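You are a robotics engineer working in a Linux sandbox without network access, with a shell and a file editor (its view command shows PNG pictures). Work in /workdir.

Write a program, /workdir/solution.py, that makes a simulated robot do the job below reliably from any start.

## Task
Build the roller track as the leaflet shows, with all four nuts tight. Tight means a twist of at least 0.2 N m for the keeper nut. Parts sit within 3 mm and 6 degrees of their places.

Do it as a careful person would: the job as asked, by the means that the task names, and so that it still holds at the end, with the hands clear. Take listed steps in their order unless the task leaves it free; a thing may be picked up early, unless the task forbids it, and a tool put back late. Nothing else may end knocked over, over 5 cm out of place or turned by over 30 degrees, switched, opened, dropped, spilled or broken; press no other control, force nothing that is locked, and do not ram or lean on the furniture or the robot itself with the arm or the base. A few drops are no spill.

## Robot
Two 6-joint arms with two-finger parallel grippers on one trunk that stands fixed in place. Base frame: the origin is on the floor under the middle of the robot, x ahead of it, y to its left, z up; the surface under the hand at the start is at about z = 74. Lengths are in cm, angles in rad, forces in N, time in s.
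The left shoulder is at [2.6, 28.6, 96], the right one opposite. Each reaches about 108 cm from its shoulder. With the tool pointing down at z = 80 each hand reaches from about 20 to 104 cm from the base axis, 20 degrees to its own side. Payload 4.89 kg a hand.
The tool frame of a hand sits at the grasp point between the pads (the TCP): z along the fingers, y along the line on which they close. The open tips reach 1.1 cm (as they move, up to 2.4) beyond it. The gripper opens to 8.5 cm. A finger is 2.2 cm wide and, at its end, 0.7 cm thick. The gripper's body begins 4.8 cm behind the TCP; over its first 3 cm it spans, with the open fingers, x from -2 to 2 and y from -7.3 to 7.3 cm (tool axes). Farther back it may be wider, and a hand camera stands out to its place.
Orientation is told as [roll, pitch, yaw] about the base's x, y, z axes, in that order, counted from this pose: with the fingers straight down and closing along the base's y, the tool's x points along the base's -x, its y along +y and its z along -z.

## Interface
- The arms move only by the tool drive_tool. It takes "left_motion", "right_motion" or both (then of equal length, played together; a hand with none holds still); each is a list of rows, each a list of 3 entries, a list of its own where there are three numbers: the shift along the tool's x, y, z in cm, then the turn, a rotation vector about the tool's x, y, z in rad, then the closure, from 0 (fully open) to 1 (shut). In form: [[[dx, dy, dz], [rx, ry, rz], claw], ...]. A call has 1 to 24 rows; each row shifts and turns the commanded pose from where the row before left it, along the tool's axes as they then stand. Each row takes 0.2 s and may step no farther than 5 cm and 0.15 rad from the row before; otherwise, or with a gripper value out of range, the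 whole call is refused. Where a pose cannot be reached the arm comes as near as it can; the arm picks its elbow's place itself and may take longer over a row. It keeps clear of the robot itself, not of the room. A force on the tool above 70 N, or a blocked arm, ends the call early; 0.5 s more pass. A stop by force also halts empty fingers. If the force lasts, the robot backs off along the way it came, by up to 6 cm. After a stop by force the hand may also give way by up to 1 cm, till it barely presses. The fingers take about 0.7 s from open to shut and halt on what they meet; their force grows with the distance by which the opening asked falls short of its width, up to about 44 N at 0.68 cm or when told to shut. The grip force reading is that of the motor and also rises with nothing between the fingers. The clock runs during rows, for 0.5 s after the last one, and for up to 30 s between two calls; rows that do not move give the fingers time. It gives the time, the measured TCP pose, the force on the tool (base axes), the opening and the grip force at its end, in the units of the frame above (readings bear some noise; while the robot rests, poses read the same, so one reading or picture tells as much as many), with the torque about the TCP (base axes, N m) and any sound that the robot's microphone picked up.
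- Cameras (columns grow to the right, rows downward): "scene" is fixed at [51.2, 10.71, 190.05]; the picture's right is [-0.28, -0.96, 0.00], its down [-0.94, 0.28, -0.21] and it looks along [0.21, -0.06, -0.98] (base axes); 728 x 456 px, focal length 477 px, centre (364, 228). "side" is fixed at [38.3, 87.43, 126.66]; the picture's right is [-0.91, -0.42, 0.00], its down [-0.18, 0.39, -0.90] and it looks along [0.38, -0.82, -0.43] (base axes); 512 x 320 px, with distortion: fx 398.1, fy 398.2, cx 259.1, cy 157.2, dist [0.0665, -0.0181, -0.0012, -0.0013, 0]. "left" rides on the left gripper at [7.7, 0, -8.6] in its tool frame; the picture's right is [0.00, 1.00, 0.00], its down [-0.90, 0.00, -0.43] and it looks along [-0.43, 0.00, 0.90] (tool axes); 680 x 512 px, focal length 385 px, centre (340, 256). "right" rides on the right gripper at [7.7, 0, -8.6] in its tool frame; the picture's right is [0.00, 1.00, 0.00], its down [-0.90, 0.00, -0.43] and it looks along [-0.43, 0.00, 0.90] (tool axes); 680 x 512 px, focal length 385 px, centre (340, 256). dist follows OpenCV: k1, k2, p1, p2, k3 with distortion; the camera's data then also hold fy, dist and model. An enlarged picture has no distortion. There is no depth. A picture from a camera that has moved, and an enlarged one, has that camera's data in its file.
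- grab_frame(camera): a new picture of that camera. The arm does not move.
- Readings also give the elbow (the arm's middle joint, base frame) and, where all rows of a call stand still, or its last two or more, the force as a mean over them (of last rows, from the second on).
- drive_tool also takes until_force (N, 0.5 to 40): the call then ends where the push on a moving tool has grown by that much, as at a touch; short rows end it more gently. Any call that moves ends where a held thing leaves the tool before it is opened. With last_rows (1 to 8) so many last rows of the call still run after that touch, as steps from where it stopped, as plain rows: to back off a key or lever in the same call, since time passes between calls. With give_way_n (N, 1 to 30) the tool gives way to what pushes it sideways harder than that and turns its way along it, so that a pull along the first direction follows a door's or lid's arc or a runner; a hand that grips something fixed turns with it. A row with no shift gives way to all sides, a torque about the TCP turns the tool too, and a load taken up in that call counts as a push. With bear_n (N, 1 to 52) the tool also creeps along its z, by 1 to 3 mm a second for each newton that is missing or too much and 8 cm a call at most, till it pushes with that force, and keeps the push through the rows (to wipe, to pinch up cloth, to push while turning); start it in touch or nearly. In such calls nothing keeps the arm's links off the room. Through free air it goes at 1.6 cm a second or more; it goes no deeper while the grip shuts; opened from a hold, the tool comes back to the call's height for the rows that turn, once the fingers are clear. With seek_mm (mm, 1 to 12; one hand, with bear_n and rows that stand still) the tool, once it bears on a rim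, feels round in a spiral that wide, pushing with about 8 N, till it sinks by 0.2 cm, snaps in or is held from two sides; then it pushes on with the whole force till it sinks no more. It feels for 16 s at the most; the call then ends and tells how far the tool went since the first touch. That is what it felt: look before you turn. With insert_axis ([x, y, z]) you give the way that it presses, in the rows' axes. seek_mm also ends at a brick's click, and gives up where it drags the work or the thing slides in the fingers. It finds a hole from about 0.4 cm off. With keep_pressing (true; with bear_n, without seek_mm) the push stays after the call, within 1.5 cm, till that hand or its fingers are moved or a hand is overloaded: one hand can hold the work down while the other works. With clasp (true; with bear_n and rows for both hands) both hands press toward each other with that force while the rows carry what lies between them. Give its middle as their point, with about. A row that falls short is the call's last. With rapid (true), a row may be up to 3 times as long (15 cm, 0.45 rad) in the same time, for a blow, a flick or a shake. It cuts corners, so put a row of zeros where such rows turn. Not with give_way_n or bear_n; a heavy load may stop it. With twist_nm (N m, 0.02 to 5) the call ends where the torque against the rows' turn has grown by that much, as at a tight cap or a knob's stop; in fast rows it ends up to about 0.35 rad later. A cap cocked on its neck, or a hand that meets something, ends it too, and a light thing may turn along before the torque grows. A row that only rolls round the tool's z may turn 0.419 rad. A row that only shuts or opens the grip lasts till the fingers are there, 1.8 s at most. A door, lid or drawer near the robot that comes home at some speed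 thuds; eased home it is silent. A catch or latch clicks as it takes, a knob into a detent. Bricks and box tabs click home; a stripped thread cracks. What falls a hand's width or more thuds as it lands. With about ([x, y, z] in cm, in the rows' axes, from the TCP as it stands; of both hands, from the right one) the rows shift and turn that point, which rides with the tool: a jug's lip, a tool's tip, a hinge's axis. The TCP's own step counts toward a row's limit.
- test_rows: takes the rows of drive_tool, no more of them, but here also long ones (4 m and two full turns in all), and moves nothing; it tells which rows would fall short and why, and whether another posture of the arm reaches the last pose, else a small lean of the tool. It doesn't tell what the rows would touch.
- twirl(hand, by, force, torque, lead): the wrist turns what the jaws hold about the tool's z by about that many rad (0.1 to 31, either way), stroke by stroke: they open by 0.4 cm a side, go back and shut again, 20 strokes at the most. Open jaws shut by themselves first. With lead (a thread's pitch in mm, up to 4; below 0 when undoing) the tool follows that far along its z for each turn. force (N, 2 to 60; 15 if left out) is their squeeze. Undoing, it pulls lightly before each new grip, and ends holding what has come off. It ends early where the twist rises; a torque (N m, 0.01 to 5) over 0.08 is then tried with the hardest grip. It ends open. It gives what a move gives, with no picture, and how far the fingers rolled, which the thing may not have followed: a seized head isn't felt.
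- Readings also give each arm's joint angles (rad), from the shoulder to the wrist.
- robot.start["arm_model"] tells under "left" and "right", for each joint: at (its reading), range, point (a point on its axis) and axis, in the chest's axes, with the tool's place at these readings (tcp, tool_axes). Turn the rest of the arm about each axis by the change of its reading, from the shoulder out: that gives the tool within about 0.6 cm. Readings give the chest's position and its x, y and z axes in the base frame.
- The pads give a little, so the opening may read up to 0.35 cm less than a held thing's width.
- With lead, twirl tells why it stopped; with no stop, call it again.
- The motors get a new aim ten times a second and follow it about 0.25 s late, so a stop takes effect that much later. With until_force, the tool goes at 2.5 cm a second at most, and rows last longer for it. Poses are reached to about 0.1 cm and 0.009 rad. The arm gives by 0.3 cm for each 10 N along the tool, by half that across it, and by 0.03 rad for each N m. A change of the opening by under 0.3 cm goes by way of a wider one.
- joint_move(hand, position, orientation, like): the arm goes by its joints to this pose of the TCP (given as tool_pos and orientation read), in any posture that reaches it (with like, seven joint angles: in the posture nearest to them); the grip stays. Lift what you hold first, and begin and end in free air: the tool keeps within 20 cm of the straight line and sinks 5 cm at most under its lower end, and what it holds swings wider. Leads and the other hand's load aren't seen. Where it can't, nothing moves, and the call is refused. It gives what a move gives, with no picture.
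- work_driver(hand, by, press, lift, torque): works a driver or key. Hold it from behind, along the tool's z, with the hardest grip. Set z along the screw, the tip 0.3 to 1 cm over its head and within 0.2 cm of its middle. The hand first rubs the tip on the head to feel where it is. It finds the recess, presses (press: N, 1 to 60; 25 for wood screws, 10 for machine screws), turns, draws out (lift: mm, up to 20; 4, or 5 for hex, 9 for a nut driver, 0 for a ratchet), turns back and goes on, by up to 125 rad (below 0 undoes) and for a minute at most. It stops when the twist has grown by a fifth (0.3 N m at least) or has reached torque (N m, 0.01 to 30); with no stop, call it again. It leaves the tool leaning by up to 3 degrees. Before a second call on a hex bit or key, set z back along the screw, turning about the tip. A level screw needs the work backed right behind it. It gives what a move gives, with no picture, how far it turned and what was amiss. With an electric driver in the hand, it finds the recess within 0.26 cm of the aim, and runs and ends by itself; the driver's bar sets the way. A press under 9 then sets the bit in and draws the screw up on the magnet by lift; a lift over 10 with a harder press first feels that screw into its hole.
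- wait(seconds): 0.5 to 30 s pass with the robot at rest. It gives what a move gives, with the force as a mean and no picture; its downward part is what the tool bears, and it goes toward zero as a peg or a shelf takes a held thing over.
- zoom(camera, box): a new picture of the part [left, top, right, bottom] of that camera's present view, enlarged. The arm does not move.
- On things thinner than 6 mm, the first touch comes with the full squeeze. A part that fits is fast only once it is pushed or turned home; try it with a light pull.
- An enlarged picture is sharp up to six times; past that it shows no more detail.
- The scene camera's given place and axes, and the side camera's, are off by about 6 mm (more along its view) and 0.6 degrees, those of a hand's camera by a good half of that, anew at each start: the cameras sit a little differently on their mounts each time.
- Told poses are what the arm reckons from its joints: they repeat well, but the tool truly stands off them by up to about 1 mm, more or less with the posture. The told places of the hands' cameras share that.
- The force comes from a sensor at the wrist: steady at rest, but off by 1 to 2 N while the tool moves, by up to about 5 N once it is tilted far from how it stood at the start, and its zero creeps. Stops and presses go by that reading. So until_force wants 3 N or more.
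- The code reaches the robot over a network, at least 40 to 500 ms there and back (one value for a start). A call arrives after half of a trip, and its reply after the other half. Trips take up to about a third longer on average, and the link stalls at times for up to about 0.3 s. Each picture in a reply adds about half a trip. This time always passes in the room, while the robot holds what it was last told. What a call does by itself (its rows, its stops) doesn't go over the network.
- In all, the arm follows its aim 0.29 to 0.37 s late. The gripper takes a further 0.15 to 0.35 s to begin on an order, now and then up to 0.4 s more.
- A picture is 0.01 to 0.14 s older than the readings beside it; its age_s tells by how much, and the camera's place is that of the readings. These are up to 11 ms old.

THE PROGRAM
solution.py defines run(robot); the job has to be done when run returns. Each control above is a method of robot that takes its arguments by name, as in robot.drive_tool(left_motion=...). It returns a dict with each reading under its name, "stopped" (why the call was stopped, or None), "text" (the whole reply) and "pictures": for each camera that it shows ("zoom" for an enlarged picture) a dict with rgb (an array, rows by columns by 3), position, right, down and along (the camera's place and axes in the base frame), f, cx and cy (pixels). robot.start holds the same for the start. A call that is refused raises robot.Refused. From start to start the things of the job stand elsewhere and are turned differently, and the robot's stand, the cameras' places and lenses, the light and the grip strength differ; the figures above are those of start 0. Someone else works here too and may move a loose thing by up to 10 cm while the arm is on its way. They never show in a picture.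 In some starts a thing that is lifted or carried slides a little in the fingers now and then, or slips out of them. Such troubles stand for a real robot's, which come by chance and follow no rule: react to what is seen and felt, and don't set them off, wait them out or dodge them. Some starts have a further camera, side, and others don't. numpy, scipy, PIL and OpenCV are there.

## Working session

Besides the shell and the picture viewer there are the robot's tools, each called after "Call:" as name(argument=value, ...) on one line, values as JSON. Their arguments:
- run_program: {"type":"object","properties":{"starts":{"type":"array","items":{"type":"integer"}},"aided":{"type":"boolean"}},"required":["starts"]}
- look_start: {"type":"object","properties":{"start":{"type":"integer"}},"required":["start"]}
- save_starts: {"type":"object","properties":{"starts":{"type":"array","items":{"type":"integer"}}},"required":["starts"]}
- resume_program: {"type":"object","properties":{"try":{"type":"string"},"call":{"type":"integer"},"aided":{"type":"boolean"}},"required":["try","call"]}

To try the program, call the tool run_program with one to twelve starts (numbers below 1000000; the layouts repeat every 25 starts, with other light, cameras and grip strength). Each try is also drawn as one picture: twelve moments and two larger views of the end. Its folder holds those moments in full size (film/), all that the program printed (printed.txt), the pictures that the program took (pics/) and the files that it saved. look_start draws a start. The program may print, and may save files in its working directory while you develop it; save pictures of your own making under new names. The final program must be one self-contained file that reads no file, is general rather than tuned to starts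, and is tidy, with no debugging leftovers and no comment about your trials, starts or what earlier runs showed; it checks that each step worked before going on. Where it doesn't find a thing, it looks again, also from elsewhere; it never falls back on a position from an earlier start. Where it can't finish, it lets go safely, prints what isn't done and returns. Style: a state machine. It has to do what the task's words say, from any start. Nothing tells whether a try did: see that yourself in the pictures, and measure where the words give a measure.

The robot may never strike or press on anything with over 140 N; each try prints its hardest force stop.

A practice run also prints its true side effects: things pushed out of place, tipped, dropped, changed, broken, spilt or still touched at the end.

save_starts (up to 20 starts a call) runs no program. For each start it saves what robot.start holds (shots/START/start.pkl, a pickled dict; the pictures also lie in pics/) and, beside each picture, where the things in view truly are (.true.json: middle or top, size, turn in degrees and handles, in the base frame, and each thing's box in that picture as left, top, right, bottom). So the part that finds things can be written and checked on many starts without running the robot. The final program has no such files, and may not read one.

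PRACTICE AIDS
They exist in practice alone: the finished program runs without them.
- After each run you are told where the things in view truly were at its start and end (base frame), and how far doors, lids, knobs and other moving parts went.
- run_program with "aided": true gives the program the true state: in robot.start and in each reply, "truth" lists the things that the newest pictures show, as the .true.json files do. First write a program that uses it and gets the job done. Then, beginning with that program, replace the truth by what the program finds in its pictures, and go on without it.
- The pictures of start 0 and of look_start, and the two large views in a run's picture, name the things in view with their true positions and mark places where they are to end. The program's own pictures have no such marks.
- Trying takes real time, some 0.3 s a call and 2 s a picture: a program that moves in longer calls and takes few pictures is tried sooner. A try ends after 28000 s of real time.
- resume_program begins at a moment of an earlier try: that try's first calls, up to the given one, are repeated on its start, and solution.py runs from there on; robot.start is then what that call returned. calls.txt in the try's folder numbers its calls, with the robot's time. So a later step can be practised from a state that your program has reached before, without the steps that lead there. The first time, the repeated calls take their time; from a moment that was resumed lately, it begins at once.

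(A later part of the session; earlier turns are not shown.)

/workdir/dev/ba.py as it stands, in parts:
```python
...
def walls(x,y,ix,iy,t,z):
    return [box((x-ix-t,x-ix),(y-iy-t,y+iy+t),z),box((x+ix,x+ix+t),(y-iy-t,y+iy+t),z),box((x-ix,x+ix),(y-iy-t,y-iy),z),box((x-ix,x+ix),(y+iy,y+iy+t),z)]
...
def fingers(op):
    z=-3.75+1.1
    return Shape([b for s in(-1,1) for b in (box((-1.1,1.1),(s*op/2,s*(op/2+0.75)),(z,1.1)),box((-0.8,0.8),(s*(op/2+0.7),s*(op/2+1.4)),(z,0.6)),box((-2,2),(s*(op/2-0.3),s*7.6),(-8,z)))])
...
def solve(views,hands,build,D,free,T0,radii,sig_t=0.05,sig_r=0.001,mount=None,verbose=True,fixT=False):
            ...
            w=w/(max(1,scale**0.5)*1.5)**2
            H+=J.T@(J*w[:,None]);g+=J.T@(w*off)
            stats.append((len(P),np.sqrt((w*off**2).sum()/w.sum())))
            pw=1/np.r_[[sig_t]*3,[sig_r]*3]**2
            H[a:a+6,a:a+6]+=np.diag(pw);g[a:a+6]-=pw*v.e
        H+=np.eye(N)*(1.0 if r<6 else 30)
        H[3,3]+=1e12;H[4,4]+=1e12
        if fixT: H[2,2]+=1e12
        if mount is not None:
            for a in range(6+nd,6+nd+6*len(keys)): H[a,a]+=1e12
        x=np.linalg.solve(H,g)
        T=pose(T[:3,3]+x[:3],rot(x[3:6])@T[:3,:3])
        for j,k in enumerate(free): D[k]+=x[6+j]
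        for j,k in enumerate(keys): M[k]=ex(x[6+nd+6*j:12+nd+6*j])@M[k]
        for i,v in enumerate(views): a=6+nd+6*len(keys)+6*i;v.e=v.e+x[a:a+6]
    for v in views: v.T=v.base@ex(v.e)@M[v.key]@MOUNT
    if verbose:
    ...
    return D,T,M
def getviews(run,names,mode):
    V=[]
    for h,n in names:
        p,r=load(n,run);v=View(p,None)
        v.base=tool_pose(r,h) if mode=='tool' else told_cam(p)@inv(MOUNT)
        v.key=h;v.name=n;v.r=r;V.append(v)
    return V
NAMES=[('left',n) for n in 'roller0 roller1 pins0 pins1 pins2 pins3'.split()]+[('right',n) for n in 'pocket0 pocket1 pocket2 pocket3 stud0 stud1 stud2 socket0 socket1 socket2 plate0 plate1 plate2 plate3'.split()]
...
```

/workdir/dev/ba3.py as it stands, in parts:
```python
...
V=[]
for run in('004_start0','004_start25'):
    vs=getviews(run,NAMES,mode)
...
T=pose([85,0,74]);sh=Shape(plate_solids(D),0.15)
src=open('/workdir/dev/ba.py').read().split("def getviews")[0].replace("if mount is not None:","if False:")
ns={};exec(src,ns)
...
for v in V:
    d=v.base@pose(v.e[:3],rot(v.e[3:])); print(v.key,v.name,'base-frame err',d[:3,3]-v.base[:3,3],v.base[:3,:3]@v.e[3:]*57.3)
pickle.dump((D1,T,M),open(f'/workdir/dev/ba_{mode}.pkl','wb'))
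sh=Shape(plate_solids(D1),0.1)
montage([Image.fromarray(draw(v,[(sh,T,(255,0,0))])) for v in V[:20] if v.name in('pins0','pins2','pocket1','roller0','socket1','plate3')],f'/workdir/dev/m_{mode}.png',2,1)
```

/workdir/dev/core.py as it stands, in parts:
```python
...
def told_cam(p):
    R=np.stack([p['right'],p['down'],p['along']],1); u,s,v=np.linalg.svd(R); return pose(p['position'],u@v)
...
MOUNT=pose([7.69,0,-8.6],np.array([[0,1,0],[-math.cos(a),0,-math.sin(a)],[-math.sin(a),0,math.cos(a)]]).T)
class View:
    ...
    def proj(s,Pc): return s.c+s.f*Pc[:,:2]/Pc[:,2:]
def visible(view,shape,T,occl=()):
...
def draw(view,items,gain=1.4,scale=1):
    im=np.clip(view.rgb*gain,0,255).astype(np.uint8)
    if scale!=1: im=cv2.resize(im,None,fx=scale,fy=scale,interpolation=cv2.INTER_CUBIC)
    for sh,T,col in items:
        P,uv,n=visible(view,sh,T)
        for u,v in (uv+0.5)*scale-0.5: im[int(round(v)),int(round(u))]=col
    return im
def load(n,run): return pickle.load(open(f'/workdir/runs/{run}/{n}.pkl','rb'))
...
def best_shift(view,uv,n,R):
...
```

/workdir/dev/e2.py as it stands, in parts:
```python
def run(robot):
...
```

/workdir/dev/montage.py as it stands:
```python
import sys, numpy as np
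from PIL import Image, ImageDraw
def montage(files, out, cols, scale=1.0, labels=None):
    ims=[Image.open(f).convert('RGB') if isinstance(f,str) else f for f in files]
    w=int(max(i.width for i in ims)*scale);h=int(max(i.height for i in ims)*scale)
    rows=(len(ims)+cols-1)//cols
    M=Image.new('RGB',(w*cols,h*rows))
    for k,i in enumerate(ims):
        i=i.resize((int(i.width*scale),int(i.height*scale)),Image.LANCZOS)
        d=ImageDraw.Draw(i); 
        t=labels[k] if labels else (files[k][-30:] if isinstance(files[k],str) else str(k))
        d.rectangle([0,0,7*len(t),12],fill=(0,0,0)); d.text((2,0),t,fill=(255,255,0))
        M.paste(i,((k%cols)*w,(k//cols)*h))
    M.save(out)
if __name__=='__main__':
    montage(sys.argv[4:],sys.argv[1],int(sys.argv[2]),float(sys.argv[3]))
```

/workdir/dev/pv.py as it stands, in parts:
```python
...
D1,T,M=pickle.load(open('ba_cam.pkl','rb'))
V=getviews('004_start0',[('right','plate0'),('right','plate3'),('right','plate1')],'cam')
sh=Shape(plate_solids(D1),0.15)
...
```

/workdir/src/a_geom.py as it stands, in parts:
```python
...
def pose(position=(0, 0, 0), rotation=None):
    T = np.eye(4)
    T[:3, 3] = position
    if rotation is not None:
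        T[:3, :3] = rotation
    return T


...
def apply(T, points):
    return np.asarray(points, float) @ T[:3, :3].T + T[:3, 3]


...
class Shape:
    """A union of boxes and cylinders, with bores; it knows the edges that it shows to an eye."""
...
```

View /workdir/dev/m1.png

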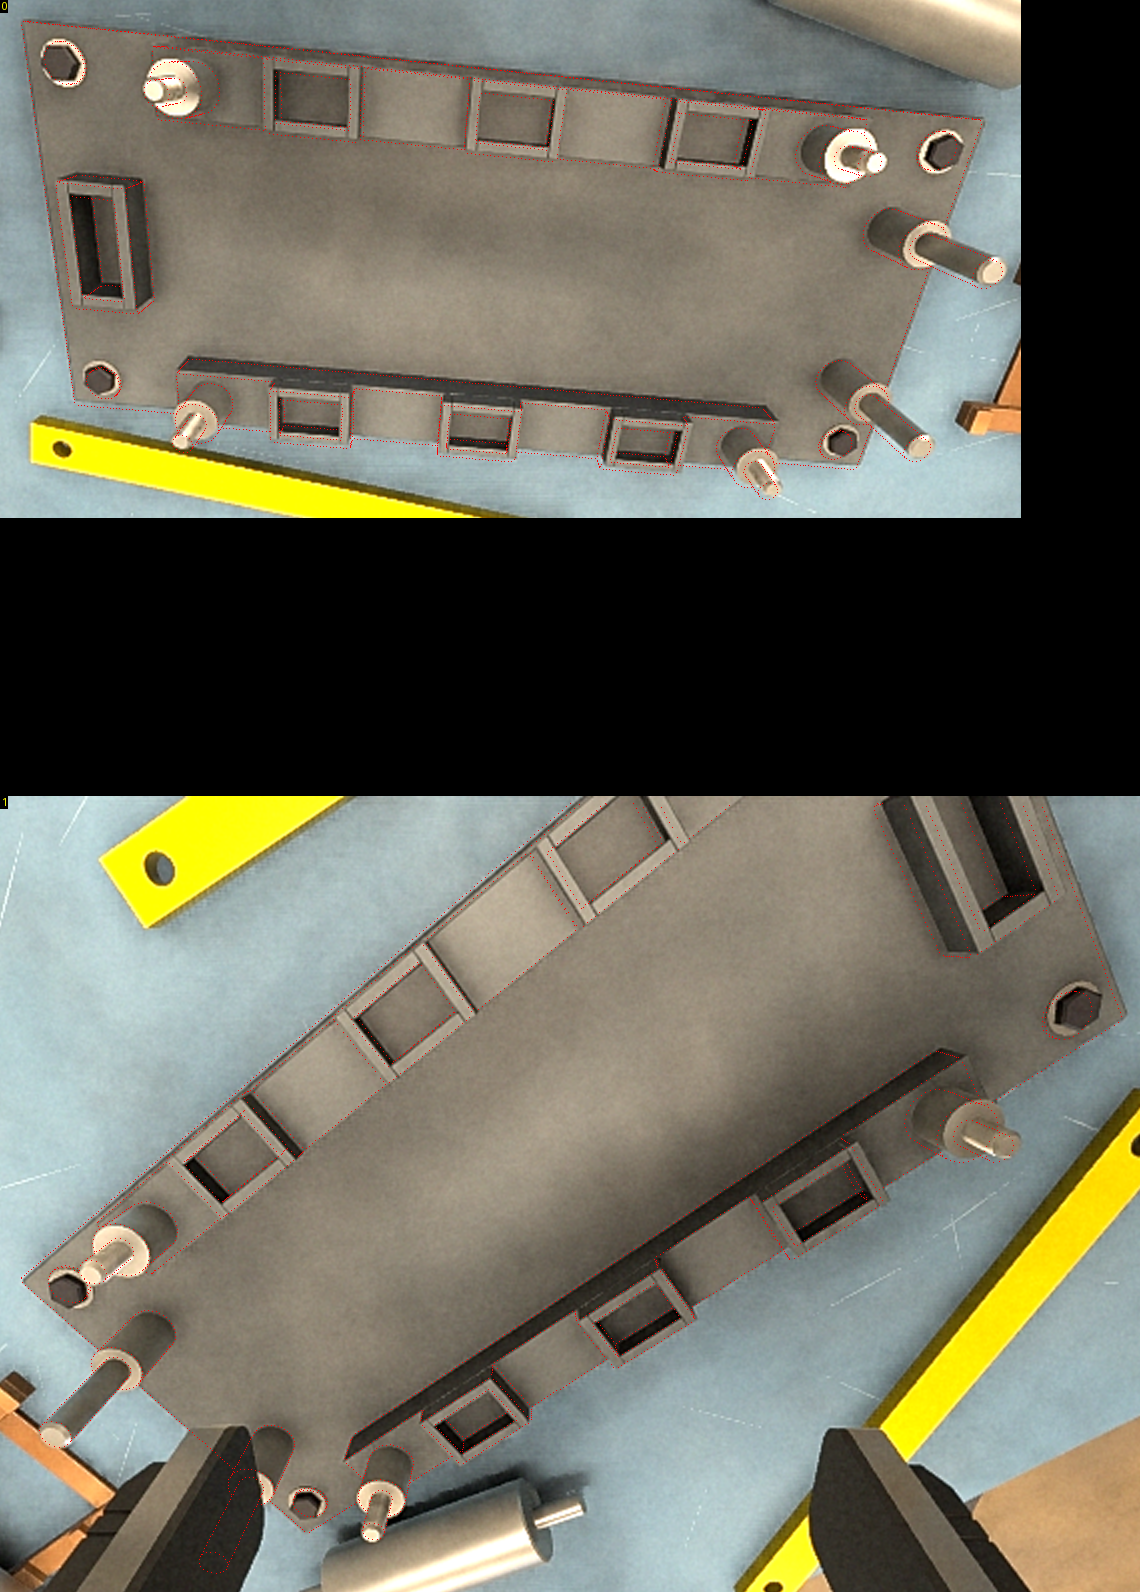

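```bash
cd /workdir/dev; cat > ba4.py <<'EOF'
from ba import *
mode=sys.argv[1]
def plate_solids(d):
    g=type('g',(),d)
    S=[box((-g.px,g.px),(g.py0,g.py1),(0,g.pz))]
    for s in(-1,1):
        S.append(box((s*g.rx-g.rw,s*g.rx+g.rw),(g.ry0,g.ry1),(g.pz,g.rz)))
        for y in(g.p0,g.p1,g.p2): S+=walls(s*g.rx,y,g.ix,g.iy,g.wt,(g.rz,g.wz))
        for t in(-1,1):
            S+=[rod(s*g.sx,t*g.sy,(g.rz,g.sz),g.sr),rod(s*g.sx,t*g.sy,(g.sz,g.tz),g.tr),rod(s*g.bx,g.by0 if t<0 else g.by1,(g.pz,g.bz),g.br)]
        S+=[rod(s*g.gx,g.gy,(g.pz,g.gz),g.gr),rod(s*g.gx,g.gy,(g.gz,g.hz),g.hr)]
    S+=walls(0,g.ky,g.kix,g.kiy,g.kt,(g.pz,g.kz))
    return S
V=[]
for run in('004_start0','004_start25'):
    vs=getviews(run,NAMES,mode)
    for v in vs: v.key=v.key+run[-2:]
    V+=vs
D=dict(px=8.2,py0=-19,py1=19,pz=0.8,rx=6.5,sx=6.5,rw=1.25,ry0=-13.5,ry1=13.5,rz=2.6,p0=-7.5,p1=0,p2=7.5,wz=3.6,wt=0.4,sy=12,sr=0.9,tr=0.4,sz=4.85,tz=6.7,gx=3.45,gy=16.5,gr=0.9,gz=3.85,hr=0.5,hz=8.0,ky=-16.2,kix=2.06,kiy=0.86,kt=0.5,kz=2.8,ix=0.86,iy=1.36,bx=6.8,by0=-17.5,by1=17.5,br=0.76,bz=1.0)
T=pose([85,0,74]);sh=Shape(plate_solids(D),0.15)
src=open('/workdir/dev/ba.py').read().split("def getviews")[0].replace("if mount is not None:","if False:")
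ns={};exec(src,ns)
_,_,M=pickle.load(open(f'ba_{mode}.pkl','rb'))
for v in V:
    v.T=v.base@M[v.key]@MOUNT
    P,uv,n=visible(v,sh,T,[(fingers(8.53),v.base)])
    z=np.median(apply(inv(v.T)@T,P)[:,2])
    s,sc=best_shift(v,uv,n,v.f*0.3/z)
    d=-MOUNT[:3,:2]@s*z/v.f
    v.e=np.r_[d,0,0,0]; print(v.key,v.name,d,sc)
D1,T,M=ns['solve'](V,None,plate_solids,D,[],T,[6,5,4,4,3,3],0.15,0.002,fixT=True,mount=M,verbose=False)
D1,T,M=ns['solve'](V,None,plate_solids,D,[k for k in D if k!='sy'],T,[4,3,3,2,2,2,1.5,1.5,1.5],0.05,0.001,fixT=True,mount=M)
print({k:float(round(v,3)) for k,v in D1.items()})
E=np.array([v.e for v in V]);print('rms',np.sqrt((E**2).mean(0))*[1,1,1,57.3,57.3,57.3])
for v in V:
    d=v.base@pose(v.e[:3],rot(v.e[3:])); print(v.key,v.name,'base-frame err',d[:3,3]-v.base[:3,3],v.base[:3,:3]@v.e[3:]*57.3)
pickle.dump((D1,T,M),open(f'/workdir/dev/ba4_{mode}.pkl','wb'))
sh=Shape(plate_solids(D1),0.1)
ims=[]
for v in (V[16],V[19]):
    im=draw(v,[(sh,T,(255,0,0))],1.6,2)
    P,uv,n=visible(v,sh,T);lo=np.maximum(uv.min(0)*2-20,0).astype(int);hi=(uv.max(0)*2+20).astype(int)
    ims.append(Image.fromarray(im[lo[1]:hi[1],lo[0]:hi[0]]))
montage(ims,f'm_{mode}.png',1,1)
EOF
export OMP_NUM_THREADS=1 OPENBLAS_NUM_THREADS=1; (python3 ba4.py tool > o1.txt &  python3 ba4.py cam > o2.txt; wait); tail -n +41 o1.txt | grep -v -E '^(roller|pins|pocket|stud|socket|plate|\{.px.: np)' ; tail -n +41 o2.txt | grep -v -E '^(roller|pins|pocket|stud|socket|plate|\{.px.: np)' | head -7
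```

```text
T [85.016 -0.006 74.   ] [0.    0.    0.001]
left25 [-0.098  0.194 -0.065] [ 0.107  0.022 -0.152]
leftt0 [0.176 0.005 0.212] [-0.008  0.399  0.173]
right25 [-0.138 -0.435  0.023] [ 0.14  -0.001 -0.048]
rightt0 [-0.264 -0.077  0.112] [ 0.195 -0.404 -0.146]
{'px': 8.065, 'py0': -19.031, 'py1': 18.974, 'pz': 0.866, 'rx': 6.452, 'sx': 6.446, 'rw': 1.244, 'ry0': -13.499, 'ry1': 13.497, 'rz': 2.659, 'p0': -7.464, 'p1': 0.076, 'p2': 7.461, 'wz': 3.643, 'wt': 0.389, 'sy': 12.0, 'sr': 0.908, 'tr': 0.398, 'sz': 4.892, 'tz': 6.718, 'gx': 3.427, 'gy': 16.531, 'gr': 0.91, 'gz': 3.88, 'hr': 0.494, 'hz': 7.996, 'ky': -16.226, 'kix': 2.064, 'kiy': 0.853, 'kt': 0.487, 'kz': 2.85, 'ix': 0.859, 'iy': 1.359, 'bx': 6.763, 'by0': -17.513, 'by1': 17.471, 'br': 0.739, 'bz': 1.031}
rms [0.028 0.045 0.042 0.02  0.017 0.022]
leftt0 roller0 base-frame err [-0.03  -0.028 -0.066] [-0.029  0.019  0.013]
leftt0 roller1 base-frame err [-0.059  0.034 -0.019] [ 0.022  0.028 -0.018]
leftt0 pins0 base-frame err [-0.    -0.024  0.02 ] [-0.022 -0.011 -0.035]
leftt0 pins1 base-frame err [0.015 0.046 0.039] [0.014 0.015 0.014]
leftt0 pins2 base-frame err [0.014 0.009 0.022] [ 0.019 -0.002  0.016]
leftt0 pins3 base-frame err [-0.035  0.034  0.004] [-0.008  0.026  0.01 ]
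rightt0 pocket0 base-frame err [-0.004  0.046 -0.041] [ 0.016 -0.004 -0.012]
rightt0 pocket1 base-frame err [-0.036  0.04   0.007] [ 0.01  -0.015 -0.009]
rightt0 pocket2 base-frame err [-0.025  0.009 -0.011] [ 0.01  -0.03   0.014]
rightt0 pocket3 base-frame err [-0.015  0.019 -0.04 ] [ 0.009 -0.012 -0.005]
rightt0 stud0 base-frame err [ 0.028 -0.017 -0.024] [ 0.004 -0.011  0.013]
rightt0 stud1 base-frame err [ 0.     0.022 -0.049] [ 0.    -0.027 -0.033]
rightt0 stud2 base-frame err [-0.006 -0.014 -0.032] [0.011 0.021 0.024]
rightt0 socket0 base-frame err [ 0.026 -0.042 -0.066] [-0.008  0.011  0.003]
rightt0 socket1 base-frame err [ 0.02  -0.011 -0.051] [ 0.009 -0.006 -0.012]
rightt0 socket2 base-frame err [ 0.009 -0.009  0.059] [-0.034 -0.002 -0.014]
rightt0 plate0 base-frame err [ 0.017 -0.074  0.067] [-0.028 -0.008  0.02 ]
rightt0 plate1 base-frame err [ 0.044 -0.077  0.068] [-0.038 -0.017  0.052]
rightt0 plate2 base-frame err [0.052 0.065 0.048] [ 0.012  0.012 -0.007]
rightt0 plate3 base-frame err [ 0.019 -0.1    0.061] [-0.052 -0.01  -0.028]
left25 roller0 base-frame err [-0.039 -0.026 -0.069] [-0.002  0.004 -0.026]
left25 roller1 base-frame err [-0.088  0.033 -0.011] [-0.002  0.02   0.041]
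left25 pins0 base-frame err [ 0.052 -0.023  0.039] [-0.043 -0.026 -0.009]
left25 pins1 base-frame err [0.054 0.036 0.025] [ 0.005 -0.019 -0.031]
left25 pins2 base-frame err [-0.001  0.006 -0.006] [0.031 0.009 0.036]
left25 pins3 base-frame err [0.01  0.043 0.021] [-0.033 -0.024 -0.011]
right25 pocket0 base-frame err [-0.021  0.038 -0.028] [0.004 0.013 0.019]
right25 pocket1 base-frame err [-0.008  0.054 -0.012] [ 0.005 -0.02  -0.009]
right25 pocket2 base-frame err [-0.054  0.017 -0.035] [ 0.008 -0.013  0.032]
right25 pocket3 base-frame err [-0.02   0.012 -0.068] [ 0.004 -0.012  0.019]
right25 stud0 base-frame err [-0.01  -0.018 -0.015] [-0.016  0.015 -0.005]
right25 stud1 base-frame err [-0.031  0.034 -0.024] [0.002 0.002 0.009]
right25 stud2 base-frame err [-0.019 -0.033 -0.009] [-0.006 -0.002  0.024]
right25 socket0 base-frame err [ 0.009 -0.05  -0.015] [-0.007  0.011 -0.011]
right25 socket1 base-frame err [ 0.033  0.008 -0.052] [ 0.014 -0.008 -0.017]
right25 socket2 base-frame err [-0.01  -0.007  0.032] [-0.033 -0.001 -0.018]
right25 plate0 base-frame err [-0.004  0.031  0.031] [-0.003  0.03  -0.027]
right25 plate1 base-frame err [ 0.079 -0.054  0.054] [-0.003 -0.025 -0.   ]
right25 plate2 base-frame err [0.039 0.051 0.064] [0.018 0.003 0.023]
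right25 plate3 base-frame err [-0.005 -0.079  0.068] [-0.031  0.017 -0.038]
T [85.029  0.055 74.   ] [-0.     0.    -0.001]
left25 [-0.083  0.148 -0.133] [0.053 0.1   0.072]
leftt0 [0.241 0.006 0.148] [-0.025  0.444  0.236]
right25 [-0.111 -0.425 -0.012] [0.108 0.05  0.112]
rightt0 [-0.214 -0.049  0.049] [ 0.177 -0.435 -0.104]
{'px': 8.083, 'py0': -19.043, 'py1': 18.991, 'pz': 0.866, 'rx': 6.468, 'sx': 6.461, 'rw': 1.247, 'ry0': -13.504, 'ry1': 13.501, 'rz': 2.664, 'p0': -7.453, 'p1': 0.016, 'p2': 7.451, 'wz': 3.65, 'wt': 0.39, 'sy': 12.0, 'sr': 0.91, 'tr': 0.399, 'sz': 4.899, 'tz': 6.728, 'gx': 3.435, 'gy': 16.542, 'gr': 0.912, 'gz': 3.885, 'hr': 0.496, 'hz': 8.009, 'ky': -16.234, 'kix': 2.069, 'kiy': 0.856, 'kt': 0.488, 'kz': 2.857, 'ix': 0.861, 'iy': 1.363, 'bx': 6.779, 'by0': -17.536, 'by1': 17.484, 'br': 0.74, 'bz': 1.027}
rms [0.047 0.063 0.044 0.021 0.018 0.014]
```

```bash
cd /workdir/dev; cat > pv.py <<'EOF'
from ba import *
import json
def rect(v,T,z,x0,x1,y0,y1,k=40):
    xs=np.arange(x0,x1,1/k);ys=np.arange(y0,y1,1/k)
    P=np.stack(np.meshgrid(xs,ys,indexing='ij'),-1).reshape(-1,2);P=np.c_[P,np.full(len(P),z)]
    uv=v.proj(apply(inv(v.T)@T,P)).reshape(len(xs),len(ys),2).astype(np.float32)
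    im=cv2.remap(v.rgb,uv,None,cv2.INTER_CUBIC);im=np.clip(im*1.7,0,255).astype(np.uint8)
    for y in range(int(y0),int(y1)+1):
        c=int(round((y-y0)*k))
        if 0<=c<im.shape[1]: im[:8 if y%5 else 20,c]=(255,0,0)
    return im
D1,T,M=pickle.load(open('ba4_tool.pkl','rb'))
T=pose([85,0,74])
V=getviews('004_start0',[('right','plate0'),('right','plate3'),('right','plate1'),('right','plate2')],'tool')
rows=[]
for v in V:
    v.T=v.base@M['rightt0']@MOUNT
    rows+= [rect(v,T,3.6,-8.2,-4.8,-15,15,50),rect(v,T,3.6,4.8,8.2,-15,15,50)]
p=json.load(open('../runs/002_start0/pics/007_zoom.json'));p['rgb']=np.array(Image.open('../runs/002_start0/pics/007_zoom.png').convert('RGB'))
v=View(p,told_cam(p))
rows+= [rect(v,T,3.6,-8.2,-4.8,-15,15,50),rect(v,T,3.6,4.8,8.2,-15,15,50)]
Image.fromarray(np.vstack(rows)).save('m1.png')
EOF
python3 pv.py
```

```text
(no output)
```

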